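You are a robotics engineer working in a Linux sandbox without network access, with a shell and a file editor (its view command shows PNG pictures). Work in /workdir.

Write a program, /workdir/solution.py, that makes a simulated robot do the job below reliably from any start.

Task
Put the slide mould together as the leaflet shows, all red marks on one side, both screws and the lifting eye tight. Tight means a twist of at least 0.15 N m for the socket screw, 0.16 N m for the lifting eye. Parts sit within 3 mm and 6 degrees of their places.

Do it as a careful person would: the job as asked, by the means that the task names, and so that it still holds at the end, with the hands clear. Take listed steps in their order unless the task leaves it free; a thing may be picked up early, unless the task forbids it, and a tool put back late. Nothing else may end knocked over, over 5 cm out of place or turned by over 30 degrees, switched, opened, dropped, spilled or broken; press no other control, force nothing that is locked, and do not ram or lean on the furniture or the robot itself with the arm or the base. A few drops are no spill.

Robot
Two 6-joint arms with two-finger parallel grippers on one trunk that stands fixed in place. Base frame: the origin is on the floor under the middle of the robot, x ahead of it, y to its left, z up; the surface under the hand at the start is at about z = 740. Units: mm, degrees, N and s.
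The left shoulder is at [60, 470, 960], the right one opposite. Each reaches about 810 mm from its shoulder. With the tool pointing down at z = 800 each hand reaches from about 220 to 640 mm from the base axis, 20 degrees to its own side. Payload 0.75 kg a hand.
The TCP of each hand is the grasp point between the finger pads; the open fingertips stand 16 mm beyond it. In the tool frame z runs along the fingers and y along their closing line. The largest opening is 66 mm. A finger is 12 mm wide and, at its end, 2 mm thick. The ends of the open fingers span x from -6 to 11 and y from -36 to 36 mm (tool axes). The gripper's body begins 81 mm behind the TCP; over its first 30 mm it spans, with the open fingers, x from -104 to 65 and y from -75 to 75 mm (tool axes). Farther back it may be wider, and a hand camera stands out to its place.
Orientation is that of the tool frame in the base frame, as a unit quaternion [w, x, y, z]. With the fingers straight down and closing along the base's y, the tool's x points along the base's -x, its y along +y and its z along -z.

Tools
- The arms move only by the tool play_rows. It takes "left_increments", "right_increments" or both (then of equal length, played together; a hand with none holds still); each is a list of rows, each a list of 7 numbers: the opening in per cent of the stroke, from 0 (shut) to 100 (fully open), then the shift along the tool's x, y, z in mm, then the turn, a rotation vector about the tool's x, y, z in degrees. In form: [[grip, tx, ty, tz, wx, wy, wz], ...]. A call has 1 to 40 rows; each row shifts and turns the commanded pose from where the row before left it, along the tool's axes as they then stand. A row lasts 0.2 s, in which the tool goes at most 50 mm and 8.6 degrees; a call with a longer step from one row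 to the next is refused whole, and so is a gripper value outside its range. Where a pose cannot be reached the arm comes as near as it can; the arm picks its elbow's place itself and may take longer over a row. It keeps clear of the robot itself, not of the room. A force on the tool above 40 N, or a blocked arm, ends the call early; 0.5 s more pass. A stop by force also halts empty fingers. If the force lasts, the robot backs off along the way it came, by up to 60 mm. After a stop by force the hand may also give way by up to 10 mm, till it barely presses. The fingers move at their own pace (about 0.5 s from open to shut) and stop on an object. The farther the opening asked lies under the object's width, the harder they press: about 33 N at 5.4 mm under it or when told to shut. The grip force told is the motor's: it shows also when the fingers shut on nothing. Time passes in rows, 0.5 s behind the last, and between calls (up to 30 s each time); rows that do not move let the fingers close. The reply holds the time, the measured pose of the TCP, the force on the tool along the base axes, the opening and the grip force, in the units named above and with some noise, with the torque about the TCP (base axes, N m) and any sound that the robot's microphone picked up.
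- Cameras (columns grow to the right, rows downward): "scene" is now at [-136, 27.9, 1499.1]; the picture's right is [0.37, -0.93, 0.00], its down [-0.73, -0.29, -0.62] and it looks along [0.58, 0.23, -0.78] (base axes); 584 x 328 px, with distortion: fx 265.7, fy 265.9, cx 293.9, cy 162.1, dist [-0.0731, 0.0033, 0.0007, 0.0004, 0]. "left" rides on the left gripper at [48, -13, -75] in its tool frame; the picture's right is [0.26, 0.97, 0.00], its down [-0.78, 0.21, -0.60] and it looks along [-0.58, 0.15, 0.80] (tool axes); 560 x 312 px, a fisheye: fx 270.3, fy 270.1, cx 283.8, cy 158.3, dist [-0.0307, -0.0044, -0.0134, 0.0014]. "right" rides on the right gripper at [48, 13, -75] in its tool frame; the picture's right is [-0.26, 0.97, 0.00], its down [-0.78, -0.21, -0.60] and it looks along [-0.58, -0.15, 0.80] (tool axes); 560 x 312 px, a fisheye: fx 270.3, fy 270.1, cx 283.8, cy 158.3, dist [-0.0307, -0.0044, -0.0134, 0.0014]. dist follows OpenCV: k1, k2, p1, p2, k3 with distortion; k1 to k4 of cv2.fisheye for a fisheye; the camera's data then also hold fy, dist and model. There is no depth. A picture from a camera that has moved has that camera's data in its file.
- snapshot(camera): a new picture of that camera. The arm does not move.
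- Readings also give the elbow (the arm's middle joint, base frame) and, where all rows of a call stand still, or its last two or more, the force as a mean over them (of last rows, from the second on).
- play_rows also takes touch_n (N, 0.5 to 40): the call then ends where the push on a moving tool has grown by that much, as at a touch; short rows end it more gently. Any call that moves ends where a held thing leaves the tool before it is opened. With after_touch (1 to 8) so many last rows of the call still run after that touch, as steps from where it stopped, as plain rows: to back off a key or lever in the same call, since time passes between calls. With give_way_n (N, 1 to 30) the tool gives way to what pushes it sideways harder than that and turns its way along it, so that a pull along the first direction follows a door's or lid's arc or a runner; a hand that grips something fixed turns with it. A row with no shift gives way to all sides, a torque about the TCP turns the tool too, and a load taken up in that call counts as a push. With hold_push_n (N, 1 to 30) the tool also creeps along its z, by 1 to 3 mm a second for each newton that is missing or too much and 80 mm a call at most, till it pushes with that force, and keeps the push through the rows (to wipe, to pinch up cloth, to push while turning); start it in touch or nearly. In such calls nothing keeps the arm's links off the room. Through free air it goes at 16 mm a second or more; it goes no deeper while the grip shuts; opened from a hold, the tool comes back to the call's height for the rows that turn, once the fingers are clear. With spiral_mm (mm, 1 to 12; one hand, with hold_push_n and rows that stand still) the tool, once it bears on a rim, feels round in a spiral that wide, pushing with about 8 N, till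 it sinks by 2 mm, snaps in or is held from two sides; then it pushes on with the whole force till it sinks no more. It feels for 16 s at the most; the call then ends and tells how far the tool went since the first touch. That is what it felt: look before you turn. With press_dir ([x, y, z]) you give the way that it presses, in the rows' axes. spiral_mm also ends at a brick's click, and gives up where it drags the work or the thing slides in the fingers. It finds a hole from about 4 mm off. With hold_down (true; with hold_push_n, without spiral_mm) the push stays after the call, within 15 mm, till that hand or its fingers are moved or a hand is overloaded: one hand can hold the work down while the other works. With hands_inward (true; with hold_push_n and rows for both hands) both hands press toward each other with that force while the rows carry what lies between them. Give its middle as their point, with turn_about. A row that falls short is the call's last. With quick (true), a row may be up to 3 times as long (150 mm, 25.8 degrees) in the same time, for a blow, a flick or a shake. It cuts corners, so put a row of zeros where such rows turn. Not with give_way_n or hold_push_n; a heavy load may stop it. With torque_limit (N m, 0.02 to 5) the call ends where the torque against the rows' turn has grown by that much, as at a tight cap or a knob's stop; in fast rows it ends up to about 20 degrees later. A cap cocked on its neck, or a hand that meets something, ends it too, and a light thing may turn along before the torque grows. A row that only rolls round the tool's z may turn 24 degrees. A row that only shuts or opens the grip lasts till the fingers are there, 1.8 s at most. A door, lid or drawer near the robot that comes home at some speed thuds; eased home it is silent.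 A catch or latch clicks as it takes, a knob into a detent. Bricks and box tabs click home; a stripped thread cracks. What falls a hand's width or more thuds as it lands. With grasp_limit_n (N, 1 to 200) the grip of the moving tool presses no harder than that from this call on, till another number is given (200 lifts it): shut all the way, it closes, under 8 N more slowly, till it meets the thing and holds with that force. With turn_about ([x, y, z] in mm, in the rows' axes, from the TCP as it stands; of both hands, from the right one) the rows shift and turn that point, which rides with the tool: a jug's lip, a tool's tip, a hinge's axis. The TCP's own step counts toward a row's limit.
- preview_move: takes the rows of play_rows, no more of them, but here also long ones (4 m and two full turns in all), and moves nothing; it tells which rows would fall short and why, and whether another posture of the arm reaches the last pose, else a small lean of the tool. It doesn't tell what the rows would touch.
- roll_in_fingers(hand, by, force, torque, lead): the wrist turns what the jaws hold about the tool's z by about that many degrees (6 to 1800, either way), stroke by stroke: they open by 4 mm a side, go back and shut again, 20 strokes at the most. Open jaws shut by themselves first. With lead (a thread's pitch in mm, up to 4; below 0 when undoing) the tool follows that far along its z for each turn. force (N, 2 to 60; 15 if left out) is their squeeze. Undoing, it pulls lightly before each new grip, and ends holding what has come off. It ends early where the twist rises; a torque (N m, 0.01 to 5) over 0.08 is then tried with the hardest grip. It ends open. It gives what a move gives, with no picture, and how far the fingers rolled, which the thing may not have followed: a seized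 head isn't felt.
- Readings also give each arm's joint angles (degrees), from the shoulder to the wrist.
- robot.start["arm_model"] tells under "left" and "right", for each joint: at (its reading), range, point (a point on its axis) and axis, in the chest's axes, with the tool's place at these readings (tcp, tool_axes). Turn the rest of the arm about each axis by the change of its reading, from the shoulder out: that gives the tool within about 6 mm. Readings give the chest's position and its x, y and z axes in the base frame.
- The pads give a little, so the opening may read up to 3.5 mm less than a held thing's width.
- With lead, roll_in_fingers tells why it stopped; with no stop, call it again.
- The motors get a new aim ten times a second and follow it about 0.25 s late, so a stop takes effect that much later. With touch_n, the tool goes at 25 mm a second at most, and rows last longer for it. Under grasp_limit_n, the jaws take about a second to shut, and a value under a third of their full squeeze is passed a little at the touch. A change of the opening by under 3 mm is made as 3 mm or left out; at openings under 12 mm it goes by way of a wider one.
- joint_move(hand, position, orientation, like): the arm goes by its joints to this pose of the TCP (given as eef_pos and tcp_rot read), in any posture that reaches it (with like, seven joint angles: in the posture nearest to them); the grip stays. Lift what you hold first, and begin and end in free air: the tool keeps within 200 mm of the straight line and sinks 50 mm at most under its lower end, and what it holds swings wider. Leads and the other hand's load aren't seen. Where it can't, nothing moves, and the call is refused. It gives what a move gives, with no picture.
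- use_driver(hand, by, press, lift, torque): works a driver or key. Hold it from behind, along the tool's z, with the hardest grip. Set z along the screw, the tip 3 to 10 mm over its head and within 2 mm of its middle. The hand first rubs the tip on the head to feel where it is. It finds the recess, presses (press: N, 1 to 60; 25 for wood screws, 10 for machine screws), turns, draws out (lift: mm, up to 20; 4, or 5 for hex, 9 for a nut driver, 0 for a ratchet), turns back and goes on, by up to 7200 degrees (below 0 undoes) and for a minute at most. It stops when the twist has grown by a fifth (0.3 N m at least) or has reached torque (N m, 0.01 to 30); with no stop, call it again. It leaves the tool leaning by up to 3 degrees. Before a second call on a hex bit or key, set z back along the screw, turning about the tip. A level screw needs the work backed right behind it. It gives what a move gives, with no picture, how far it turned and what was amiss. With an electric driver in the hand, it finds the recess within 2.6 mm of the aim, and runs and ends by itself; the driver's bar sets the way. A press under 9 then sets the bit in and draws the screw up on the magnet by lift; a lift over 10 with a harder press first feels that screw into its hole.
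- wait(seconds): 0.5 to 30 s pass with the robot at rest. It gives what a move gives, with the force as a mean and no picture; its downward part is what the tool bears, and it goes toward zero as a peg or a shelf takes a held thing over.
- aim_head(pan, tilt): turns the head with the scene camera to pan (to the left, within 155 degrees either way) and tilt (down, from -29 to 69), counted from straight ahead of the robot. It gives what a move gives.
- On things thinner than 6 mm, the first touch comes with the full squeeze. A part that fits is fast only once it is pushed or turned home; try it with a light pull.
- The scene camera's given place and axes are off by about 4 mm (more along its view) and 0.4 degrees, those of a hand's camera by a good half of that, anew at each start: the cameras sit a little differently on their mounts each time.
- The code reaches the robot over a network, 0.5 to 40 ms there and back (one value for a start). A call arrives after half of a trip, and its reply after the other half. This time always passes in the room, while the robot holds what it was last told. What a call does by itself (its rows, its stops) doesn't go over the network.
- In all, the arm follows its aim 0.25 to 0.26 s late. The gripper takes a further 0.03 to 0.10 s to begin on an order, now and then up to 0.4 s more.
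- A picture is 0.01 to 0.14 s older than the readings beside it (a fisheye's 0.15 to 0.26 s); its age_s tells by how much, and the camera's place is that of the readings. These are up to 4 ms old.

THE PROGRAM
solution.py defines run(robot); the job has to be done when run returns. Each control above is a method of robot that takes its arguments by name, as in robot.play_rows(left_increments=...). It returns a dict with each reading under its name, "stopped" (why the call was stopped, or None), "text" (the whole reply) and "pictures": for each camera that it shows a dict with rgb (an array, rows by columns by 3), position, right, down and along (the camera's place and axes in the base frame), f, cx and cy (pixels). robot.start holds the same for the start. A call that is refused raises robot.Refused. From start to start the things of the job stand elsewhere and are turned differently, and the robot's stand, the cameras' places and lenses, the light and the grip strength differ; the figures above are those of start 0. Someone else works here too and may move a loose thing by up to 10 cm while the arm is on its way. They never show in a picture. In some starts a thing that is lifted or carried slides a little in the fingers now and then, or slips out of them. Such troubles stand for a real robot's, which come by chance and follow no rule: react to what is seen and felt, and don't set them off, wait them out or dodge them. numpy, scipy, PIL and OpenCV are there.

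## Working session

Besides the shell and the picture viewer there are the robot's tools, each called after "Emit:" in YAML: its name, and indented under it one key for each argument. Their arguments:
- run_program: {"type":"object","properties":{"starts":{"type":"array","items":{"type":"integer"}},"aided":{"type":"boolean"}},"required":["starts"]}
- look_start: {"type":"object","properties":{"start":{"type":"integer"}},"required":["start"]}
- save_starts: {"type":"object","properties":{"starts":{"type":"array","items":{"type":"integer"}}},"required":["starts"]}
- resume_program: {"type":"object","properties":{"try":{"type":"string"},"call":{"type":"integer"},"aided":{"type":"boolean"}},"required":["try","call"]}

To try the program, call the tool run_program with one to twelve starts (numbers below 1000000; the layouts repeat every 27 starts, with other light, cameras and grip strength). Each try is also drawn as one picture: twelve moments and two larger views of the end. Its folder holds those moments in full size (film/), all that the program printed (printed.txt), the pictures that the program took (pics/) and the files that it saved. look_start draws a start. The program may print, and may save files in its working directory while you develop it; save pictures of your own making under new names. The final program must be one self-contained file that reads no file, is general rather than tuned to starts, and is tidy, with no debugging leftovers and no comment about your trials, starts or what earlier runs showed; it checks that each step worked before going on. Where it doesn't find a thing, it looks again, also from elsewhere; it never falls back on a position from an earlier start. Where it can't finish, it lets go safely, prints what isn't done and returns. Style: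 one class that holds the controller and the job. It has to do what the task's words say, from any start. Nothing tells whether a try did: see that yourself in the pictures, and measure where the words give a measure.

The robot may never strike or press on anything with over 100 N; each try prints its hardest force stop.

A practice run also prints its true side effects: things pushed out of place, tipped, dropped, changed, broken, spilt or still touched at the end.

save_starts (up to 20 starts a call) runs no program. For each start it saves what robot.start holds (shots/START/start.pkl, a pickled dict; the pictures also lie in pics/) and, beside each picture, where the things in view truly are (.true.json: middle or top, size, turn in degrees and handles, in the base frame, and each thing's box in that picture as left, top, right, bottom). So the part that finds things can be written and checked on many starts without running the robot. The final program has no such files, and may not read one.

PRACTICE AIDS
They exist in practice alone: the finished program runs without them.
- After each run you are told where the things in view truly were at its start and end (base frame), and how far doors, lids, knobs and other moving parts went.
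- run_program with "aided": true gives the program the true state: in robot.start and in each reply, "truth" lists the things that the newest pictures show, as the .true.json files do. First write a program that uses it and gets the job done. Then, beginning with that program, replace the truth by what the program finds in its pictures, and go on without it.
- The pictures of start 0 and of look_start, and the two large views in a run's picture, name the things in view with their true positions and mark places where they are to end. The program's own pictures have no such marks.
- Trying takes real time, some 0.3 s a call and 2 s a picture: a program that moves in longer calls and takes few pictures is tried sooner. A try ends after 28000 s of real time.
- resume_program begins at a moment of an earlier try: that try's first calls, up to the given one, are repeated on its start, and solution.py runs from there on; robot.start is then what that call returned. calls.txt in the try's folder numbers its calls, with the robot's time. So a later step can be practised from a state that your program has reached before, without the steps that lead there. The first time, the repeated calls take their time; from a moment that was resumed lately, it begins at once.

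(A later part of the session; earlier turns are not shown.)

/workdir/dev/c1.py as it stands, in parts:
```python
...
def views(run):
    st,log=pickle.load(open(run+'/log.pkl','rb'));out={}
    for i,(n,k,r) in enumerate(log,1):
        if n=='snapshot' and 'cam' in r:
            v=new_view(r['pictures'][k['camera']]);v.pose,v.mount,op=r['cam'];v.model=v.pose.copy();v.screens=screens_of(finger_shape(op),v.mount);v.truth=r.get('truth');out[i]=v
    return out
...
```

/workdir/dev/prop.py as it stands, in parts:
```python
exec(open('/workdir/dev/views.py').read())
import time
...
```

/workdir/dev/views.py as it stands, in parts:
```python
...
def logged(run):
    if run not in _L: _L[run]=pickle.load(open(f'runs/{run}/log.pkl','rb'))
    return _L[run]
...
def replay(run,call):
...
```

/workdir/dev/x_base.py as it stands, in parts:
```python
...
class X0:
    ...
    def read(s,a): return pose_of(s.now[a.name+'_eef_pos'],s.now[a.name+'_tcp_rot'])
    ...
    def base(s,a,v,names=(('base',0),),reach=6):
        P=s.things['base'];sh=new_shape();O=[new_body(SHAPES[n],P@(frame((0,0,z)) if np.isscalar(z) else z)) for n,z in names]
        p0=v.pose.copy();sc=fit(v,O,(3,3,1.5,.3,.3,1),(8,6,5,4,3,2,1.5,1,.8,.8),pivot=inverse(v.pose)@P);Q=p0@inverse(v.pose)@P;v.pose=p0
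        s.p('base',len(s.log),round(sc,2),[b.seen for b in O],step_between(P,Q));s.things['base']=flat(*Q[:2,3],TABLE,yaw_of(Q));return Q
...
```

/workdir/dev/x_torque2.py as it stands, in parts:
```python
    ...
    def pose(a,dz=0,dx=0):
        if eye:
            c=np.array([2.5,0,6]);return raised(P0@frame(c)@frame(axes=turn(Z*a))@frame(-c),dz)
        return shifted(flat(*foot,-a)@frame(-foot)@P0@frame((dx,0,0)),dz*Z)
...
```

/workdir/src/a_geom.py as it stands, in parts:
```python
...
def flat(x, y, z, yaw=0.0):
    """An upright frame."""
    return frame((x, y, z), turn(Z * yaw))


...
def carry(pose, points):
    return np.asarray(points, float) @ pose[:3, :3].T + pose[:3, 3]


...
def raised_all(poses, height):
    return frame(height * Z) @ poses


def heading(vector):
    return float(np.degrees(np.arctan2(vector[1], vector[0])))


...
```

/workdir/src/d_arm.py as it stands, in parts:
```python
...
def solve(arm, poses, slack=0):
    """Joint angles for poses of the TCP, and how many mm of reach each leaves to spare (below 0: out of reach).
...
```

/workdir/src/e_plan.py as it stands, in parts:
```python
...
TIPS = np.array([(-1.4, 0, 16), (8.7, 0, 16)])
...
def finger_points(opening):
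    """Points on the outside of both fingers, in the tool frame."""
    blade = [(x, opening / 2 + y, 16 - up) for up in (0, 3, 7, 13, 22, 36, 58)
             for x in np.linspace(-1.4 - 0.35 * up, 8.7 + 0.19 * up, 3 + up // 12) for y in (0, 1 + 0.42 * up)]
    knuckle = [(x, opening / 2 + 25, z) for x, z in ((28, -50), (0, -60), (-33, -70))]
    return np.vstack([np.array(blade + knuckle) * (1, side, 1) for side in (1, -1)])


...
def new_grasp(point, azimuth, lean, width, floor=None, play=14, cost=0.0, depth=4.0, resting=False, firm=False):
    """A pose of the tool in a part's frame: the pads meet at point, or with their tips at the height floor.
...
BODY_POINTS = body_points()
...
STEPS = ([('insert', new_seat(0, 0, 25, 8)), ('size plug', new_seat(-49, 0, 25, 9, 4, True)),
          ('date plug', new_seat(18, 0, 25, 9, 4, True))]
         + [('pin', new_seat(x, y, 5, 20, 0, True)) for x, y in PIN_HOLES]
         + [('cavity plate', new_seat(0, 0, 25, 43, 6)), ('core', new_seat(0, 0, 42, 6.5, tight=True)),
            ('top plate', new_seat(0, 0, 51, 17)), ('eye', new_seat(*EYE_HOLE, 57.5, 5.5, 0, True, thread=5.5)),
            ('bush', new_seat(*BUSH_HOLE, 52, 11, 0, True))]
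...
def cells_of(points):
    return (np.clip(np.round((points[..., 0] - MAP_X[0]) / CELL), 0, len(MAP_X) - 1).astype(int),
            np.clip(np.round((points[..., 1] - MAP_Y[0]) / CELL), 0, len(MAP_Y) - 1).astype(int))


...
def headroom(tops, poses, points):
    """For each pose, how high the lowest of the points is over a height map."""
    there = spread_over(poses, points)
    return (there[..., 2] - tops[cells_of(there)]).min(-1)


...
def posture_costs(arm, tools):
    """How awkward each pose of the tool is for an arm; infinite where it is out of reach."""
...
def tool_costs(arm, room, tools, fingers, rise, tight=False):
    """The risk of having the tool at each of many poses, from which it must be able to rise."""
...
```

```bash
cd /workdir; sed -n '/^def new_grasp/,/^def rough/p' src/e_plan.py | head -60; sed -n '/^def posture_costs/,/^def /p;/^def way_back/,/^def /p;/^def sweep_of/,/^def /p' src/*.py; cat dev/views.py | head -60
```

```text
def new_grasp(point, azimuth, lean, width, floor=None, play=14, cost=0.0, depth=4.0, resting=False, firm=False):
    """A pose of the tool in a part's frame: the pads meet at point, or with their tips at the height floor.

    The tool leans about its closing line. play is how much wider than the part the jaws open.
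    resting: the tips stand on what the part lies on. firm: a thread can be started with it.
    held is the tool's pose once the part hangs in the fingers."""
    axes = turn(Z * azimuth) @ turn(-Y * lean) @ DOWN
    pose = frame(np.array(point, float) - axes @ (PAD, 0, 16 - depth), axes)
    if floor is not None:
        pose = raised(pose, floor - carry(pose, TIPS)[:, 2].min())
    opening = min(STROKE, width + play)
    return Record(pose=pose, held=pose, width=width, opening=opening, cost=cost, resting=resting, firm=firm, rough=False,
                  short=max(0, -(floor or 0)), middle=np.array([PAD, 0, 16 - depth]),
                  fingers=np.vstack([finger_points(opening), finger_points(width)[::3]]),
                  snug=finger_points(width + 4))


def upright_grasps(point, width, floor, scale, most, azimuths=(0,), cost=0.0, leans=None, **options):
    """Grasps from above with leans up to most; the risk of a lean grows with its square over scale."""
    return [new_grasp((*point, 0), azimuth, lean, width, floor, cost=cost + (lean / scale) ** 2, **options)
            for azimuth in azimuths for lean in leans or range(-most, most + 1, 6)]


def lying_grasps(height, width, azimuths=(0,), leans=(50, 56, 62, 76, 90, 110, 124, 130), cost=30.0, sides=(1, -1), **options):
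    """Grasps across a part that lies on its side."""
    return [new_grasp((0, 0, height), azimuth, lean * side, width, cost=cost, **options)
            for azimuth in azimuths for lean in leans for side in sides]


def endwise(length, depth):
    """Grasps from end to end of a round part that lies on its side, for where it has rolled against something."""
    grasps = [new_grasp((0, 0, 0), 0, 0, length, play=20, cost=40 + 2 * abs(aside), depth=depth) for aside in (0, 3, -3)]
    for grasp, aside in zip(grasps, (0, 3, -3)):
        grasp.pose = grasp.held = frame((aside, 0, length / 2), turn(X * 90)) @ grasp.pose
    return grasps


def rough(grasps):
def posture_costs(arm, tools):
    """How awkward each pose of the tool is for an arm; infinite where it is out of reach."""
    joints, spare = solve(arm, tools)
    cost = (4 * ramp(spare, 30, 6) + 20 * ramp(spare, 6, -2) + 3 * ramp(joints[..., 4], 35, 15) + 3 * ramp(np.abs(joints[..., 3]), 70, 160)
            + np.abs(joints[..., 5]) / 180 + 3 * ramp(np.abs(joints[..., 5]), 145, 165))
    good = (spare > 0) & (joints[..., 4] > 15) & (joints[..., 4] < 119) & (np.abs(joints[..., [3, 5]]) < 165).all(-1)
    return np.where(good, cost, np.inf)


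def tool_costs(arm, room, tools, fingers, rise, tight=False):
def way_back(arm, start, poses):
    """Joint angles that take the open fingers back along a stroke, to its first pose."""
    joints = joint_path(arm, poses)
    here = joint_path(arm, [start])[0]
    nearest = np.abs(joints[:, 5] - here[5]).argmin()
    count = int(np.abs(joints[nearest] - here).max() / 8) + 1
    middle = carry(poses[nearest], (PAD, 0, 12))
    lead_in = [pose_at(arm, here + (joints[nearest] - here) * (index + 1) / count) for index in range(count)]
    lead_in = [shifted(pose, middle - carry(pose, (PAD, 0, 12))) for pose in lead_in[:-1]]
    return np.vstack(([joint_path(arm, lead_in)] if lead_in else []) + [joints[nearest::-1]])


def sweep_of(arm, start, end):
def sweep_of(arm, start, end):
    """By how many degrees the tool has turned clockwise, seen from above, between two sets of joint angles."""
    headings = [heading(pose_at(arm, start + (end - start) * share)[:3, 1]) for share in np.linspace(0, 1, 6)]
    return -sum((b - a + 180) % 360 - 180 for a, b in zip(headings, headings[1:]))
# ---------------------------------------------------------------- the job

TABLE_AREA = (170, 760, -440, 660)
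TABLE_MIDDLE = np.array([380, 120, TABLE])
NUDGE = 125.0
TRIES = 20
SEARCHES = 4
RISKY = 45.0
OUT_OF_REACH = 'out of reach'
PITCH = 1.25
SLIPS = ([(0, 0, 0, 0, 4), (0, 0, 0, 0, 9), (7, 0, 0, 0, 6), (-7, 0, 0, 0, 6), (0, 0, 0, -5, 4), (0, 0, 0, 5, 4),
          (0, 5, 0, 0, 6), (0, -5, 0, 0, 6), (0, 0, 0, -10, 4), (0, 0, 0, 11, 4), (0, 0, 7, 0, 5), (0, 0, -7, 0, 5)]
         + [(pitch, 0, 0, 0, 6) for pitch in (15, -15, 26, -26)])
WASHER_SLIPS = [(0, 0, aside, 0, 2) for aside in (0, 2.5, -2.5, 5, -5, 7.5, -7.5)]
PECKS = [(0, 0), (0, 0), (1.4, 0), (-1.4, 0), (0, 1.4), (0, -1.4), (1.8, 1.8), (-1.8, -1.8), (1.8, -1.8), (-1.8, 1.8)]
LEANINGS = [frame(5 * Z, turn(turn(Z * way) @ X * angle)) @ frame(-5 * Z) for angle in (7, 13) for way in range(0, 360, 45)]
ROCKING = [(ahead, aside, 0) for aside in (0, 1.5, -1.5, 3, -3) for ahead in (3.5, -3.5)]
REVERSED = flat(0, 0, 0, 180)
RUN_UP = np.array([0.45, 0.7, 0.7, 0.9, 0.9, 0.9])
SURVEY = {'left': [('base', 0, 0), ('base', 0, -70), ('base', 0, 70), ('top plate', 0, 0), ('cavity plate', -15, 0),
                   ('top plate', 15, 60)],
          'right': [('rack', 0, 0), ('rack', 0, 70), ('rack', -15, -70), ('core', -10, 0), ('base', 20, 0),
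                    ('base', 20, 60)]}


def new_thing(name, on=None, place=None):
# offline replay of a logged hand view: job,v=replay(run,call)
exec(open('/workdir/dev/lib.py').read())
exec(compile(open('src/f_job.py').read(),'f_job.py','exec'))
_L={}
class _R: start={}
for _n in re.findall(r'self\.(note_\w+|log|record)\(',open('src/f_job.py').read()) if (re:=__import__('re')) else []: setattr(MouldJob,_n,lambda *a:None)
def logged(run):
    if run not in _L: _L[run]=pickle.load(open(f'runs/{run}/log.pkl','rb'))
    return _L[run]
def picture(run,call):
    F=sorted((f for f in glob.glob(f'runs/{run}/pics/*.png') if '/000_' not in f),key=lambda f:int(f.split('/')[-1].split('_')[0]))
    return F[sum(c[0]=='snapshot' for c in logged(run)['calls'][:call])-1]
def replay(run,call):
    V=next(v for v in logged(run)['views'] if v['call']==call)
    f=picture(run,call)
    v=new_view(dict(V['data'],rgb=cv2.imread(f)[...,::-1]))
    s=MouldJob(_R());s.calibrated=True;s.wall=np.zeros((len(MAP_X),len(MAP_Y)));s.offside=s.clutter=s.wall>1
    for t,(n,pose,on,place) in zip(s.things,V['things']): t.pose,t.on,t.place=pose,on and s.thing(on),place
    arm=s.arms[V['arm']=='right'];arm.view,arm.mount,arm.hold=v,V['mount'],V['hold']
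    arm.part=V['part'] and next(t for t in s.things if t.name==V['part'] and t.pose is None)
    s.V=V;s.arm=arm
    return s,aimed(arm,V['tool'],V['opening'])
import json
def scene_at(run,call,later=0):
    f=picture(run,call);d=json.load(open(f[:-3]+'json'));d=d.get('camera',d)
    v=new_view(dict(d,rgb=cv2.imread(f)[...,::-1]))
    V=next(x for x in logged(run)['views'] if x['call']>=call+later);s,_=replay(run,V['call'])
    B=[b for t in s.things[:5] if t.pose is not None and t.on is None for b in [t]+s.riders(t) if b.pose is not None]
    f=fit(v,B,v.pose,(6,6,8,.5,.5,.5),12);v.pose=v.pose@inverse(f.pose)@v.pose;s.scene=v;s.chart()
    return s,v
def show(G,t,n=4): return ' '.join('(%d,%d,%d %d e%d c%d)'%(*middle_of(t,g.pose),yaw_of(g.pose),g.score*100,g.colour*100) for g in G[:n])
```

```bash
cd /workdir; cat > /tmp/t2.py <<'E'
exec(open('/workdir/dev/views.py').read())
L=logged('053_start181')
c=[v['call'] for v in L['views'] if 1240<v['call']<1260][0]
s,v=replay('053_start181',c)
part=[t for t in s.things if t.name=='screw' and t.pose is not None and t.pose[0,3]>560][0]
room=s.room(part);arm=s.arms[0]
foot=carry(s.base.pose,np.r_[part.place[:2,3],24]);print(foot,part.place[:3,3],[ (n,se.place[:3,3]) for n,se in STEPS if n=='screw'],TIPS)
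foot=carry(s.base.pose,[se for n,se in STEPS if n=='screw' and abs(se.place[0,3]-part.place[0,3])<5][0].place[:3,3])
radial=heading(foot-arm.root[:3,3])
for up in (0,1):
  for lean in range(12,55,6):
    hold=new_grasp((0,0,47.1+up*max(0,6*np.sin(np.radians(lean))-1.3)),0,lean,13,depth=1.5).pose
    poses=np.array([flat(*foot,radial-a)@hold for a in range(-70,71,10)])
    pc=posture_costs(arm,poses);tc=tool_costs(arm,room,poses,finger_points(19),20)
    print(up,lean,' '.join('%3.0f/%3.0f'%(min(a,99),min(b,99)) for a,b in zip(pc,tc)))
E
python3 /tmp/t2.py
```

```text
[613.51  86.16 764.  ] [ 0.18 45.98 24.  ] [('screw', array([  0., -46.,  24.])), ('screw', array([ 0., 46., 24.]))] [[-1.4  0.  16. ]
 [ 8.7  0.  16. ]]
0 12   2/  4   1/ 12   0/  2   0/  2   0/  2   0/ 12   0/  2   0/  2   0/  2   0/ 12   0/  2   0/  2   0/  2   1/  3   2/ 99
0 18   1/  3   0/ 12   0/  2   0/  2   0/  2   0/ 12   0/  2   0/  2   0/  2   0/ 12   0/  2   0/ 12   0/  2   0/  5   1/ 99
0 24   0/  2   0/ 12   0/  2   0/  2   0/  2   0/ 12   0/  2   0/ 11   0/  2   0/ 12   0/  2   0/ 12   0/  2   0/ 10   0/ 99
0 30   0/  2   0/ 12   0/  2   0/  2   0/  2   0/ 12   1/  3   1/ 12   1/ 99   0/ 12   0/  2   0/ 11   0/  2   0/ 15   0/ 99
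0 36   1/  3   1/ 11   0/  2   0/  2   1/  3   2/ 12   2/  4   3/ 13   2/  4   2/ 12   1/  3   0/ 99   0/  2   1/ 99   1/ 99
0 42   1/  3   1/  3   1/  3   0/  2   1/  3   3/ 13  99/ 99  99/ 99  99/ 99   3/ 13   1/  3   0/ 11   1/  3   1/ 99   1/ 99
0 48   1/  3   1/  3   1/  3   1/  3   2/  4   3/ 13  99/ 99  99/ 99  99/ 99   3/ 13   2/  4   1/ 11   1/  3   1/ 99   1/ 99
0 54   1/  3   1/  3   1/  3   1/  3   2/  4   4/ 13   6/  8  99/ 99   6/  8   4/ 13   2/  6   1/  5   1/  5   1/ 99   1/ 99
1 12   2/  4   1/ 12   0/  2   0/  2   0/  2   0/ 12   0/  2   0/  2   0/  2   0/ 12   0/  2   0/  2   0/  2   1/  3   2/ 99
1 18   1/  3   0/ 10   0/  2   0/  2   0/  2   0/  9   0/  2   0/  2   0/  2   0/  9   0/  2   0/ 10   0/  2   0/  3   1/ 99
1 24   0/  2   0/  7   0/  2   0/  2   0/  2   0/  7   0/  2   0/  7   0/  2   0/  7   0/  2   0/  7   0/  2   0/  6   0/ 99
1 30   0/  2   0/  5   0/  2   0/  2   0/  2   0/  5   1/  3   1/  5   1/ 15   0/  5   0/  2   0/  5   0/  2   0/  8   0/ 99
1 36   1/  3   0/  2   0/  2   0/  2   1/  3   2/  4   2/  4   3/  5   2/  4   2/  4   1/  3   0/ 14   0/  2   0/ 12   1/ 99
1 42   1/  3   1/  3   1/  3   0/  2   1/  3   3/  5  99/ 99  99/ 99  99/ 99   3/  5   1/  3   0/  2   1/  3   1/ 15   1/ 99
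1 48   1/  3   1/  3   1/  3   1/  3   1/  3   3/  5  99/ 99  99/ 99  99/ 99   3/  5   1/  3   1/  3   1/  3   1/ 99   1/ 99
1 54   1/  3   1/  3   1/  3   1/  3   2/  4   4/  6   6/  8  99/ 99   6/  8   4/  6   2/  4   1/  3   1/  3   1/ 99   1/ 99
```

```bash
cd /workdir; sed -n '/def note_world/,/^def /p' dev/g_debug.py | head -20; sed -n '/^def back_wall/,/^def /p;/^def new_room/,/^def /p' src/*.py; grep -n "^BODY_POINTS" -B1 -A5 src/*.py; python3 -c "
import pickle
L=pickle.load(open('/workdir/runs/053_start181/log.pkl','rb'));print(L.keys())"; ls runs/053_start181/film runs/053_start181/dbg | head -30
```

```text
def back_wall(wide):
    """Heights over the table of the leaflets, which lean back from where the bare table ends."""
    bare = ~wide & (MAP_X > TRUNK_FRONT)[:, None]
    behind = wide & (MAP_X > 530)[:, None] & (np.cumsum(bare, 0) * CELL > 60)
    behind = cv2.morphologyEx(np.maximum.accumulate(behind, 0).astype(np.uint8), cv2.MORPH_OPEN, np.ones((1, 61)))
    return np.minimum(270, np.cumsum(behind, 0) * CELL * 1.7 + 10 * behind)


def heights_of(bodies, wall):
def new_room(bodies, wall, clutter, bound=570):
    """Height maps of all that stands about, grown a little (near), more (wide) and much (far).

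    free tells how far each place is from anything, known or not. Nothing is to be put down left of bound."""
    tops = heights_of(bodies, wall)
    taken = (tops > TABLE + 0.5) | (cv2.dilate(clutter.astype(np.uint8), np.ones((31, 31))) > 0)
    return Record(near=cv2.dilate(tops, disc(4)), wide=cv2.dilate(tops, disc(12)), far=cv2.dilate(tops, np.ones((21, 21))),
                  free=cv2.distanceTransform((~taken).astype(np.uint8), cv2.DIST_L2, 3).clip(0, 500) * CELL, bound=bound)


def come_to_rest(tops, kind, pose):
src/e_plan.py-198-KINDS = make_kinds()
src/e_plan.py:199:BODY_POINTS = body_points()
src/e_plan.py-200-RACKED = ([('pin', (x, 50, 4)) for x in (-75, -25, 25, 75)] + [('screw', (x, 0, 4)) for x in (-75, -25)]
src/e_plan.py-201-          + [('washer', (x, -52, 30)) for x in (-75, -25)] + [('size plug', (25, -50, 22)), ('date plug', (75, -50, 22))])
src/e_plan.py-202-STEPS = ([('insert', new_seat(0, 0, 25, 8)), ('size plug', new_seat(-49, 0, 25, 9, 4, True)),
src/e_plan.py-203-          ('date plug', new_seat(18, 0, 25, 9, 4, True))]
src/e_plan.py-204-         + [('pin', new_seat(x, y, 5, 20, 0, True)) for x, y in PIN_HOLES]
dict_keys(['calls', 'views', 'lags'])
runs/053_start181/dbg:
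0006_guess_base.jpg
0006_guess_cavityplate.jpg
0006_guess_core.jpg
0006_guess_rack.jpg
0006_guess_topplate.jpg
0011_first_base.jpg
0014_first_base.jpg
0017_first_base.jpg
0020_first_topplate.jpg
0023_first_cavityplate.jpg
0026_first_topplate.jpg
0032_first_rack.jpg
0035_first_rack.jpg
0038_first_rack.jpg
0041_first_core.jpg
0044_first_base.jpg
0047_first_base.jpg
0049_guess_insert.jpg
0049_guess_keyrest.jpg
0052_guess_insert.jpg
0055_guess_bush.jpg
0055_guess_insert.jpg
0059_guess_bush.jpg
0062_guess_bush.jpg
0065_guess_bush.jpg
0065_guess_eye.jpg
0068_guess_eye.jpg
0071_guess_eye.jpg
0076_track_insert.jpg
```

View /workdir/runs/053_start181/film.png

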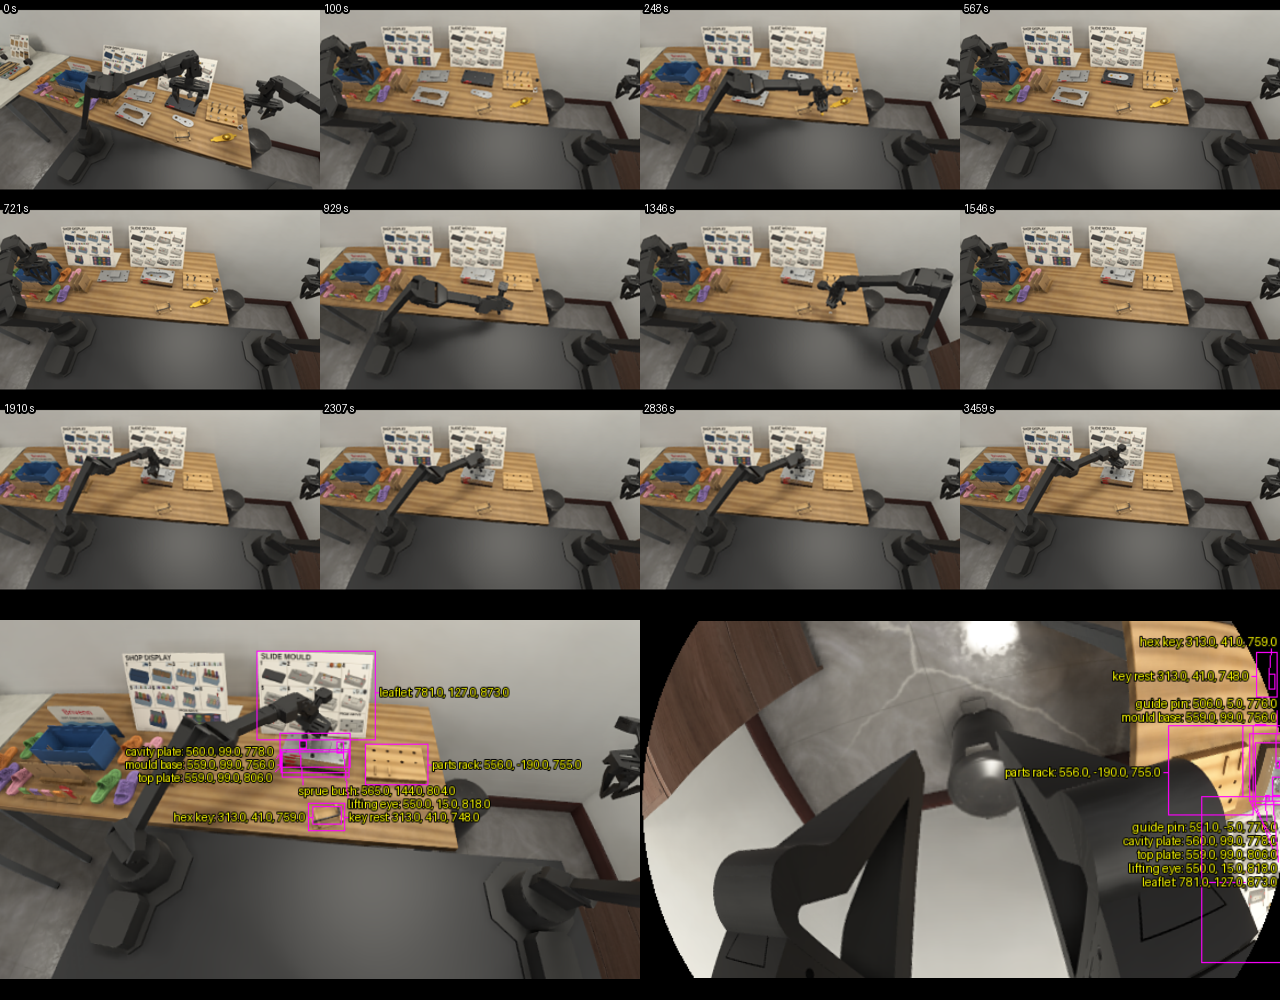

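```bash
cd /workdir; sed -i 's/abs(se.place\[0,3\]-part.place\[0,3\])<5/abs(se.place[1,3]-part.place[1,3])<5/; s/for up in (0,1)/for up in (1,)/' /tmp/t2.py; cat >> /tmp/t2.py <<'E'
print('spare, j5')
for lean in range(18,55,6):
    hold=new_grasp((0,0,49),0,lean,13,depth=1.5).pose
    poses=np.array([flat(*foot,radial-a)@hold for a in range(-70,71,10)])
    j,sp=solve(arm,poses);j2,sp2=solve(arm,raised_all(poses,20))
    print(lean,' '.join('%3.0f/%3.0f/%2.0f'%(a,c,b) for a,b,c in zip(sp,j[:,4],sp2)))
E
python3 /tmp/t2.py
```

```text
[613.51  86.16 764.  ] [ 0.18 45.98 24.  ] [('screw', array([  0., -46.,  24.])), ('screw', array([ 0., 46., 24.]))] [[-1.4  0.  16. ]
 [ 8.7  0.  16. ]]
1 12  99/ 99  99/ 99  99/ 99  99/ 99  99/ 99  99/ 99  99/ 99  99/ 99  99/ 99  99/ 99  99/ 99  99/ 99  99/ 99  99/ 99  99/ 99
1 18  99/ 99  99/ 99  99/ 99  99/ 99  99/ 99  99/ 99  99/ 99  99/ 99  99/ 99  99/ 99  99/ 99  99/ 99  99/ 99  99/ 99  99/ 99
1 24  99/ 99  99/ 99  99/ 99  99/ 99  99/ 99   4/  6   3/  8   3/  8   3/ 99   4/ 99  99/ 99  99/ 99  99/ 99  99/ 99  99/ 99
1 30  99/ 99  99/ 99  99/ 99   9/ 17   3/  5   1/  3   0/  8   0/ 99   0/ 99   1/ 99   3/ 99   9/ 99  99/ 99  99/ 99  99/ 99
1 36  99/ 99  99/ 99  99/ 99   3/ 14   0/  2   0/ 11   0/ 11   0/ 99   0/ 99   0/ 99   0/ 99   3/ 99  99/ 99  99/ 99  99/ 99
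1 42  99/ 99  99/ 99   4/ 21   1/ 16   0/  2   1/ 16   2/ 17   2/ 99   2/ 99   1/ 99   0/ 99   1/ 99   4/ 19  99/ 99  99/ 99
1 48  99/ 99  99/ 99   3/ 99   0/ 99   0/  2   2/ 99  99/ 99  99/ 99  99/ 99   2/ 99   0/ 99   0/ 99   3/ 99  99/ 99  99/ 99
1 54  99/ 99  99/ 99   3/ 99   1/ 99   1/ 10   3/ 99  99/ 99  99/ 99  99/ 99   3/ 99   1/ 99   1/ 99   3/ 99  99/ 99  99/ 99
spare, j5
18 -53/-54/90 -43/-44/87 -33/-34/85 -25/-26/82 -18/-19/80 -13/-14/79 -10/-11/78  -9/-10/77 -10/-11/78 -13/-14/79 -18/-19/80 -25/-26/82 -33/-34/85 -43/-44/87 -53/-54/90
24 -48/-48/89 -34/-35/85 -21/-22/81 -10/-10/78  -0/ -1/71   7/  6/63  11/ 10/60  12/ 12/58  11/ 10/60   7/  6/63  -0/ -1/71 -10/-10/78 -21/-22/81 -34/-35/85 -48/-48/89
30  -1/-44/87  -1/-26/83  -1/-10/78   4/  4/65  16/ 16/56  25/ 25/50  31/ 30/46  32/ 32/44  31/ 30/46  25/ 25/50  16/ 16/56   4/  4/65  -1/-10/78  -1/-26/83  -1/-44/87
36  -1/-40/86  -1/-19/81  -1/  0/70  17/ 17/56  31/ 32/46  42/ 43/39  49/ 49/34  51/ 52/32  49/ 49/34  42/ 43/39  31/ 32/46  17/ 17/56  -1/  0/70  -1/-19/81  -1/-40/86
42  -1/ -1/86  -1/ -1/79   7/  9/63  27/ 29/50  44/ 46/39  57/ 58/30  65/ 66/24  67/ 69/21  65/ 66/24  57/ 58/30  44/ 46/39  27/ 29/50   7/  9/63  -1/ -1/79  -1/ -1/86
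48  -1/ -1/85  -1/ -1/77  13/ 15/59  35/ 38/46  54/ 57/35  69/ 72/24  78/ 81/15  81/ 84/10  78/ 81/15  69/ 72/24  54/ 57/35  35/ 38/46  13/ 15/59  -1/ -1/77  -1/ -1/85
54  -1/ -1/85  -1/ -1/76  16/ 20/57  41/ 45/45  62/ 66/33  78/ 82/22  89/ 92/11  -1/ -1/ 0  89/ 92/11  78/ 82/22  62/ 66/33  41/ 45/45  16/ 20/57  -1/ -1/76  -1/ -1/85
```

```bash
cd /workdir; sed -n '/^def body_points/,/^def /p;/^def finger_points/,/^def /p' src/*.py; cat >> /tmp/t2.py <<'E'
print('gap, sunk')
for lean in range(24,43,6):
    hold=new_grasp((0,0,47.1+max(0,6*np.sin(np.radians(lean))-1.3)),0,lean,13,depth=1.5).pose
    poses=np.array([flat(*foot,radial-a)@hold for a in range(-70,71,10)])
    print(lean,' '.join('%3.0f/%3.0f'%(a,b) for a,b in zip(headroom(room.wide,poses,BODY_POINTS),-headroom(room.near,poses,finger_points(19)))))
    P=carry(poses[8],BODY_POINTS);g=P[:,2]-room.wide[cells_of(P)];print(BODY_POINTS[g.argmin()],P[g.argmin()],g.min())
E
python3 /tmp/t2.py | tail -9
```

```text
def finger_points(opening):
    """Points on the outside of both fingers, in the tool frame."""
    blade = [(x, opening / 2 + y, 16 - up) for up in (0, 3, 7, 13, 22, 36, 58)
             for x in np.linspace(-1.4 - 0.35 * up, 8.7 + 0.19 * up, 3 + up // 12) for y in (0, 1 + 0.42 * up)]
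    knuckle = [(x, opening / 2 + 25, z) for x, z in ((28, -50), (0, -60), (-33, -70))]
    return np.vstack([np.array(blade + knuckle) * (1, side, 1) for side in (1, -1)])


def body_points():
def body_points():
    """Points on the gripper's body, camera and wrist, in the tool frame."""
    rail = [(x, y, z) for x in (-18, 18) for y in np.linspace(-76, 76, 9) for z in (-80, -110)]
    tail = [(x, y, np.interp(x, (-105, -45, -18), (-97, -93, -80))) for x in np.linspace(-105, -30, 5) for y in (-27, 0, 27)]
    camera = [(x, y, z) for x, z in ((42, -72), (58, -71), (66, -88), (75, -130)) for y in (-30, 0, 30)]
    return np.vstack([HAND_CORNERS, rail, tail, camera] + [lifted(circle(0, 0, 50, 8), z) for z in (-160, -220)])


def new_grasp(point, azimuth, lean, width, floor=None, play=14, cost=0.0, depth=4.0, resting=False, firm=False):
gap, sunk
24  27/  1  27/  1  47/  1  47/  1  51/ -4  55/ -4  55/  1  55/  1  55/  6  58/  6  58/  6  58/  6  58/  1  65/  1  65/ -3
[ 42. -30. -72.] [542.46 114.54 875.6 ] 54.602741186121534
30  18/  7  18/  2  37/  2  46/  2  46/ -4  47/ -4  47/  2  51/  7  51/  7  51/  7  57/  7  51/  7  57/  2  52/  2  57/ -1
[ 42.   0. -72.] [559.14 140.24 868.46] 50.96119742735391
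36   9/  7   9/  3  29/  3  38/  3  38/ -3  38/  3  38/  3  47/  7  47/  7  47/  7  47/  7  42/  7  42/  3  42/  3  47/ -0
[ 58. -30. -71.] [525.41 131.42 850.46] 47.463368282873034
42  -1/  7  11/  4  26/  4  31/  4  28/ -2  30/  4  28/  4  38/  7  38/  7  38/  7  38/  7  33/  7  33/  4  33/  4  38/ -0
[ 58. -30. -71.] [523.02 133.79 840.89] 37.886048169912556
```

```bash
cd /workdir; sed -n '/def note_hold/,/^def /p' dev/g_debug.py | head -20; grep -h "hold core\|core.*hold\|held core" runs/05[23]_*/out.txt | cut -c1-130 | head -90
```

```text
646   hold core 0.73 [119] [-0.12  0.14 -1.48  0.2  -0.09  0.1 ] tilt 0.8 dT [-5.   3.7] yaw 0 tilt 0 foot 43(45)
650   hold core 0.80 [119] [-0.19 -0.29 -0.38  0.05  0.38 -0.01] tilt 0.3 dT [-4.4  5.3] yaw 0 tilt 1 foot 76(78)
833   hold core 0.73 [118] [ 0.12  0.11 -1.04 -0.71  0.08  0.31] tilt 1.4 dT [0.9 1. ] yaw 0 tilt 1 foot 42(43)
855   hold core 0.79 [115] [-0.2   0.4  -1.19 -0.46  0.54 -0.1 ] tilt 0.4 dT [0.4 1.4] yaw 0 tilt 0 foot 43(44)
859   hold core 0.80 [114] [ 0.06 -0.12 -0.   -0.27  0.37  0.09] tilt 0.7 dT [1.7 0. ] yaw 0 tilt 0 foot 77(77)
547   hold core 0.79 [121] [ 0.48  0.19 -0.91 -1.38  0.07  0.34] tilt 1.5 dT [3.6 0.1] yaw 0 tilt 0 foot 44(44)
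570   hold core 0.80 [122] [-0.28  0.12 -1.71 -0.23 -0.1   0.18] tilt 0.6 dT [ 3.8 -0.6] yaw 0 tilt 0 foot 44(46)
573   hold core 0.81 [122] [-0.01 -0.05 -0.16  0.77  0.12 -0.09] tilt 0.4 dT [1.9 1.4] yaw 0 tilt 0 foot 73(75)
428   hold core 0.78 [114] [ 0.61  0.2  -1.22 -0.79  0.14  0.22] tilt 1.1 dT [-1.1  1.7] yaw 0 tilt 0 foot 42(43)
449   hold core 0.76 [112] [-0.03  0.56 -1.16 -0.96  0.11 -0.07] tilt 1.2 dT [-1.7  2.4] yaw 0 tilt 0 foot 44(44)
453   hold core 0.79 [112] [ 0.05 -0.23 -0.08  0.19  0.45 -0.05] tilt 0.6 dT [-1.2  0.2] yaw 0 tilt 1 foot 79(80)
504   hold core 0.75 [119] [-0.22  0.29 -0.63 -0.49  0.03  0.02] tilt 0.9 dT [ 3.2 -2.3] yaw 0 tilt 0 foot 44(45)
507   hold core 0.72 [119] [-0.01  0.01 -0.17  0.22  0.06 -0.15] tilt 0.5 dT [ 1.4 -1.1] yaw 0 tilt 1 foot 63(64)
491   hold core 0.71 [124] [ 0.06  0.38 -1.2   0.06 -0.18 -0.05] tilt 0.1 dT [-0.4 -2.2] yaw 0 tilt 0 foot 42(43)
522   hold core 0.72 [116] [-3.82 -0.25  0.24 -2.78  0.43  0.16] tilt 2.2 dT [-0.9 -7.3] yaw 0 tilt 1 foot 42(44)
525   hold core 0.75 [115] [ 1.3   0.07 -0.62 -1.78 -0.55  0.28] tilt 1.6 dT [-1.3 -5.4] yaw 0 tilt 3 foot 62(64)
502   hold core 0.81 [112] [ 0.45  0.42 -1.23  0.67  0.47  0.05] tilt 0.2 dT [-0.   0.2] yaw 0 tilt 0 foot 42(42)
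507   hold core 0.89 [111] [ 0.12 -0.12 -0.3   0.64 -0.46  0.32] tilt 1.3 dT [-0.1 -1.3] yaw 0 tilt 1 foot 60(63)
548   hold core 0.84 [112] [-0.02  0.08  0.64 -1.31  3.38 -0.05] tilt 3.4 dT [ 0.2 -1.4] yaw 0 tilt 3 foot 60(66)
576   hold core 0.72 [112] [ 0.13 -0.09 -0.2  -0.56 -0.62  0.3 ] tilt 0.5 dT [ 2.7 -1.3] yaw 0 tilt 0 foot 42(42)
579   hold core 0.70 [113] [-0.38  0.1  -0.66  0.79 -1.77  0.11] tilt 1.9 dT [ 2.3 -0.9] yaw 0 tilt 1 foot 76(78)
514   hold core 0.85 [120] [ 0.39 -0.14 -0.81  0.59  0.91  0.07] tilt 0.4 dT [3.9 1.2] yaw 0 tilt 0 foot 41(42)
547   hold core 0.51 [119] [ 0.06 -0.37 -0.47  0.4   1.35 -0.47] tilt 21.5 dT [2.4 4.1] yaw 0 tilt 162 foot 71(97)
550   hold core 0.57 [111] [ 5.5  -0.27 -1.24  2.69 -1.17  0.48] tilt 2.8 dT [ 2.6 -4.1] yaw 0 tilt 177 foot 43(66)
595   hold core 0.56 [110] [ 0.84  0.18 -0.02 -1.76  4.58 -0.19] tilt 4.9 dT [ 6.8 -0.7] yaw 0 tilt 175 foot 45(69)
634   hold core 0.54 [110] [ 0.51  0.09 -0.32 -0.86  4.36 -0.46] tilt 4.4 dT [6.8 0.5] yaw 0 tilt 176 foot 44(68)
700   hold core 0.50 [120] [-0.18 -0.46 -1.55  0.84  0.51  0.32] tilt 12.1 dT [9.9 0.2] yaw 0 tilt 170 foot 28(60)
721   hold core 0.52 [120] [-0.5  -0.4  -1.14  0.64 -1.32 -0.08] tilt 11.0 dT [9. 1.] yaw 0 tilt 171 foot 30(60)
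724   hold core 0.53 [120] [ 0.6   0.03 -0.23 -0.13 -0.02 -0.1 ] tilt 0.4 dT [ 6.1 -1.3] yaw 0 tilt 177 foot 44(64)
765   hold core 0.53 [112] [ 5.78 -0.28 -2.29 -0.96  5.18  0.42] tilt 5.0 dT [ 3.7 -2.8] yaw 0 tilt 175 foot 44(70)
806   hold core 0.53 [114] [ 0.11  0.06  0.48 -0.85  9.32 -0.3 ] tilt 9.3 dT [ 6.8 -0.7] yaw 0 tilt 171 foot 39(70)
875   hold core 0.49 [118] [-0.03 -0.48 -1.48  0.88  0.56  0.08] tilt 12.3 dT [10.3 -0.4] yaw 0 tilt 170 foot 28(60)
896   hold core 0.54 [112] [ 5.21 -0.51 -3.27  0.42 -2.12 -0.21] tilt 9.4 dT [4.5 1.5] yaw 0 tilt 171 foot 30(62)
899   hold core 0.54 [113] [-0.36 -0.06  0.    1.02  0.32  0.02] tilt 0.8 dT [ 3.3 -3.5] yaw 0 tilt 178 foot 44(64)
940   hold core 0.51 [113] [ 0.77 -0.06  0.04 -0.21  8.57  0.36] tilt 8.6 dT [ 6.1 -1.1] yaw 0 tilt 172 foot 37(68)
983   hold core 0.49 [114] [ 0.44  0.11  0.28 -0.16  5.47 -0.32] tilt 5.5 dT [ 5.8 -0.7] yaw 0 tilt 174 foot 40(67)
1049   hold core 0.47 [120] [-0.51 -0.49 -1.32  0.65  0.79  0.24] tilt 11.4 dT [10.6 -0.2] yaw 0 tilt 170 foot 28(59)
1070   hold core 0.53 [121] [ 0.25 -0.38  0.24  0.49 -0.68 -0.2 ] tilt 13.0 dT [7.8 0.9] yaw 0 tilt 170 foot 28(62)
1073   hold core 0.52 [120] [ 0.4  -0.07 -0.36  0.95  0.29 -0.03] tilt 0.9 dT [ 4.4 -2.7] yaw 0 tilt 174 foot 43(64)
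1116   hold core 0.50 [125] [ 0.27  0.07 -0.8   0.06  5.96 -0.5 ] tilt 6.1 dT [6.7 0.1] yaw 0 tilt 175 foot 45(71)
1157   hold core 0.54 [112] [ 5.75 -0.26 -3.58 -0.85  4.81 -0.65] tilt 4.6 dT [ 3.7 -3.2] yaw 0 tilt 175 foot 47(73)
1227   hold core 0.49 [118] [ 0.03 -0.58 -1.55  0.47  0.53  0.39] tilt 10.7 dT [ 9.5 -0.8] yaw 0 tilt 170 foot 31(61)
1248   hold core 0.45 [126] [ 0.15 -0.43 -1.73 -0.37  0.29  0.07] tilt 10.3 dT [ 9.7 -1.2] yaw 0 tilt 170 foot 28(59)
1269   hold core 0.49 [119] [ 0.77 -0.58 -1.99 -0.18  0.24 -0.17] tilt 10.7 dT [ 9.7 -0.4] yaw 0 tilt 170 foot 30(61)
1290   hold core 0.50 [126] [-0.29 -0.21  0.73  0.9  -2.85 -0.87] tilt 10.5 dT [7.3 1.3] yaw 0 tilt 173 foot 31(60)
1325   hold core 0.47 [118] [ 0.23 -0.39 -1.46  0.75 -0.77 -0.54] tilt 11.2 dT [10.2  0.2] yaw 0 tilt 172 foot 29(59)
469   hold core 0.78 [116] [ 0.12  0.53 -1.24 -0.36 -0.06 -0.26] tilt 1.0 dT [-3.2  1.4] yaw 0 tilt 0 foot 43(44)
491   hold core 0.66 [113] [-0.92  0.05 -0.21 -0.85 -0.41  0.17] tilt 1.1 dT [-3.4  1.2] yaw 0 tilt 0 foot 43(43)
494   hold core 0.67 [113] [-0.17 -0.01 -0.55 -1.01  0.34 -0.22] tilt 1.3 dT [-3.8  1.8] yaw 0 tilt 2 foot 78(80)
567   hold core 0.75 [123] [ 0.56  0.42 -1.02 -0.82 -0.66  0.01] tilt 1.7 dT [1.4 1.3] yaw 0 tilt 1 foot 41(43)
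590   hold core 0.69 [112] [ 0.83  0.46 -1.71  1.35  0.18  0.4 ] tilt 1.4 dT [3.4 2.4] yaw 0 tilt 0 foot 44(45)
594   hold core 0.79 [112] [ 0.02 -0.14  0.05 -2.57  0.09 -0.21] tilt 2.5 dT [2.9 1.9] yaw 0 tilt 1 foot 61(62)
469   hold core 0.76 [115] [-0.41 -0.53 -0.89 -4.69 -1.42  0.65] tilt 5.1 dT [ 0.8 -0.3] yaw 0 tilt 0 foot 42(43)
490   hold core 0.78 [115] [ 0.27  0.3  -0.48  0.24 -0.5   0.2 ] tilt 0.6 dT [-1.2 -1.7] yaw 0 tilt 0 foot 43(43)
493   hold core 0.79 [113] [ 0.01 -0.27 -0.59 -0.13  0.45 -0.08] tilt 0.7 dT [-2. -1.] yaw 0 tilt 1 foot 63(65)
496   hold core 0.73 [126] [ 0.08  0.39 -0.68  0.85 -0.06 -0.47] tilt 0.6 dT [-1.6  1.1] yaw 0 tilt 1 foot 41(42)
518   hold core 0.77 [108] [-0.17 -0.06 -0.29  1.52 -1.28 -0.19] tilt 1.7 dT [-3.4  1.1] yaw 0 tilt 0 foot 43(42)
521   hold core 0.77 [108] [-0.12 -0.04  0.12 -0.28 -0.09  0.05] tilt 0.4 dT [-3.4  1. ] yaw 0 tilt 2 foot 76(77)
481   hold core 0.81 [116] [ 0.45 -0.43 -0.57 -1.29  0.07  0.08] tilt 1.8 dT [-0.7  0.8] yaw 0 tilt 0 foot 42(43)
503   hold core 0.72 [112] [-0.39  0.11  0.14  0.47 -1.54  0.34] tilt 1.4 dT [-0.9  0.5] yaw 0 tilt 1 foot 41(42)
506   hold core 0.69 [115] [-4.08 -0.2   0.49 -3.55  1.35 -0.16] tilt 3.7 dT [-2.4 -3.6] yaw 0 tilt 1 foot 77(78)
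523   hold core 0.66 [115] [-0.21  0.06 -0.8   0.52 -1.56  0.22] tilt 1.3 dT [-0.  -0.3] yaw 0 tilt 0 foot 43(43)
526   hold core 0.72 [117] [-4.22 -0.11 -0.3  -4.72  1.86  0.06] tilt 5.0 dT [-1.4 -3.4] yaw 0 tilt 1 foot 63(64)
565   hold core 0.74 [116] [ 0.17 -0.05 -0.46 -0.33  3.27  0.  ] tilt 3.1 dT [-1.3 -2.7] yaw 0 tilt 5 foot 60(66)
604   hold core 0.72 [115] [-0.41 -0.05 -0.15 -0.13  2.35 -0.28] tilt 2.4 dT [-2.1 -2.4] yaw 0 tilt 5 foot 60(65)
662   hold core 0.75 [117] [ 0.33  0.22 -1.29 -0.14  0.6   0.02] tilt 7.6 dT [-0.3  2.7] yaw 0 tilt 8 foot 35(42)
689   hold core 0.74 [122] [ 0.21  0.14 -0.33 -0.55 -0.13  0.09] tilt 7.7 dT [0.6 1.4] yaw 0 tilt 7 foot 36(42)
716   hold core 0.75 [116] [ 0.31  0.26 -0.98  0.22  0.77  0.15] tilt 7.4 dT [-0.3  2.4] yaw 0 tilt 7 foot 35(43)
742   hold core 0.75 [119] [-0.1   0.24 -1.06 -0.05  0.43  0.38] tilt 6.1 dT [-0.3  2. ] yaw 0 tilt 6 foot 36(43)
768   hold core 0.78 [118] [ 0.17  0.32 -1.39  1.09  0.51  0.01] tilt 6.4 dT [-0.5  2.4] yaw 0 tilt 7 foot 35(41)
795   hold core 0.74 [121] [ 0.96  0.07 -0.23  0.15 -0.01  0.35] tilt 7.6 dT [0.1 1.6] yaw 0 tilt 7 foot 36(42)
822   hold core 0.74 [115] [ 0.48  0.32 -0.86 -1.87  0.41  0.05] tilt 9.4 dT [0.2 1.8] yaw 0 tilt 8 foot 37(44)
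848   hold core 0.77 [118] [ 0.24  0.29 -1.17  0.36  0.7   0.2 ] tilt 7.7 dT [-0.7  2.8] yaw 0 tilt 8 foot 36(43)
875   hold core 0.74 [122] [ 0.47  0.1  -0.26 -0.56 -0.45  0.15] tilt 8.1 dT [0.6 1.5] yaw 0 tilt 7 foot 38(44)
902   hold core 0.75 [119] [ 0.37  0.21 -1.24  0.51  0.35  0.47] tilt 6.4 dT [0.3 2.4] yaw 0 tilt 7 foot 35(42)
928   hold core 0.79 [118] [-0.03  0.29 -1.31  0.61  0.78  0.03] tilt 7.7 dT [-0.2  2.4] yaw 0 tilt 8 foot 37(44)
954   hold core 0.74 [116] [-0.07  0.27 -1.33 -0.26  0.72  0.1 ] tilt 7.0 dT [-0.2  1.9] yaw 0 tilt 7 foot 37(43)
479   hold core 0.77 [113] [ 0.17 -0.01 -0.48 -0.27  0.34  0.45] tilt 0.1 dT [9.3 7.3] yaw 0 tilt 0 foot 44(44)
501   hold core 0.67 [118] [-0.09 -0.01 -0.17 -0.67 -1.14  0.23] tilt 1.0 dT [5.2 4.1] yaw 0 tilt 0 foot 45(44)
504   hold core 0.69 [116] [-2.19  0.2   0.76 -1.17  2.79  0.03] tilt 3.1 dT [4.6 6.5] yaw 0 tilt 2 foot 72(78)
490   hold core 0.83 [124] [ 0.61  0.11 -1.19 -0.25 -0.14  0.2 ] tilt 0.6 dT [-0.7  0.9] yaw 0 tilt 0 foot 41(43)
494   hold core 0.79 [121] [-0.02 -0.02  0.3   0.48 -0.13  0.01] tilt 0.9 dT [0.9 0.6] yaw 0 tilt 1 foot 74(76)
469   hold core 0.75 [116] [ 0.13  0.17 -0.96 -0.92  0.47 -0.02] tilt 1.5 dT [2.8 2.7] yaw 0 tilt 1 foot 42(43)
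491   hold core 0.72 [114] [-0.    0.07 -0.35  0.39 -0.59  0.18] tilt 0.8 dT [-1.4  2.3] yaw 0 tilt 0 foot 43(43)
494   hold core 0.73 [115] [-3.91 -0.17  0.42 -3.74  1.27 -0.01] tilt 3.9 dT [-2.9 -0.9] yaw 1 tilt 1 foot 78(78)
475   hold core 0.79 [116] [ 0.09  0.58 -1.13 -0.45  0.48  0.39] tilt 0.8 dT [-1.1  0.8] yaw 0 tilt 0 foot 43(44)
497   hold core 0.70 [122] [ 0.19  0.17 -0.18 -0.31 -1.77  0.88] tilt 1.5 dT [-0.   0.1] yaw 0 tilt 1 foot 43(43)
500   hold core 0.78 [120] [-2.15 -0.2   1.4   0.31  0.11 -0.57] tilt 0.8 dT [-0.9  1.5] yaw 0 tilt 2 foot 59(62)
561   hold core 0.76 [113] [-0.02  0.13 -1.01 -0.12  0.19  0.21] tilt 0.5 dT [ 1.4 -3.6] yaw 0 tilt 0 foot 43(43)
583   hold core 0.73 [112] [-0.45 -0.02 -0.12  0.95 -0.59  0.55] tilt 0.8 dT [ 2.7 -2. ] yaw 0 tilt 0 foot 41(42)
```

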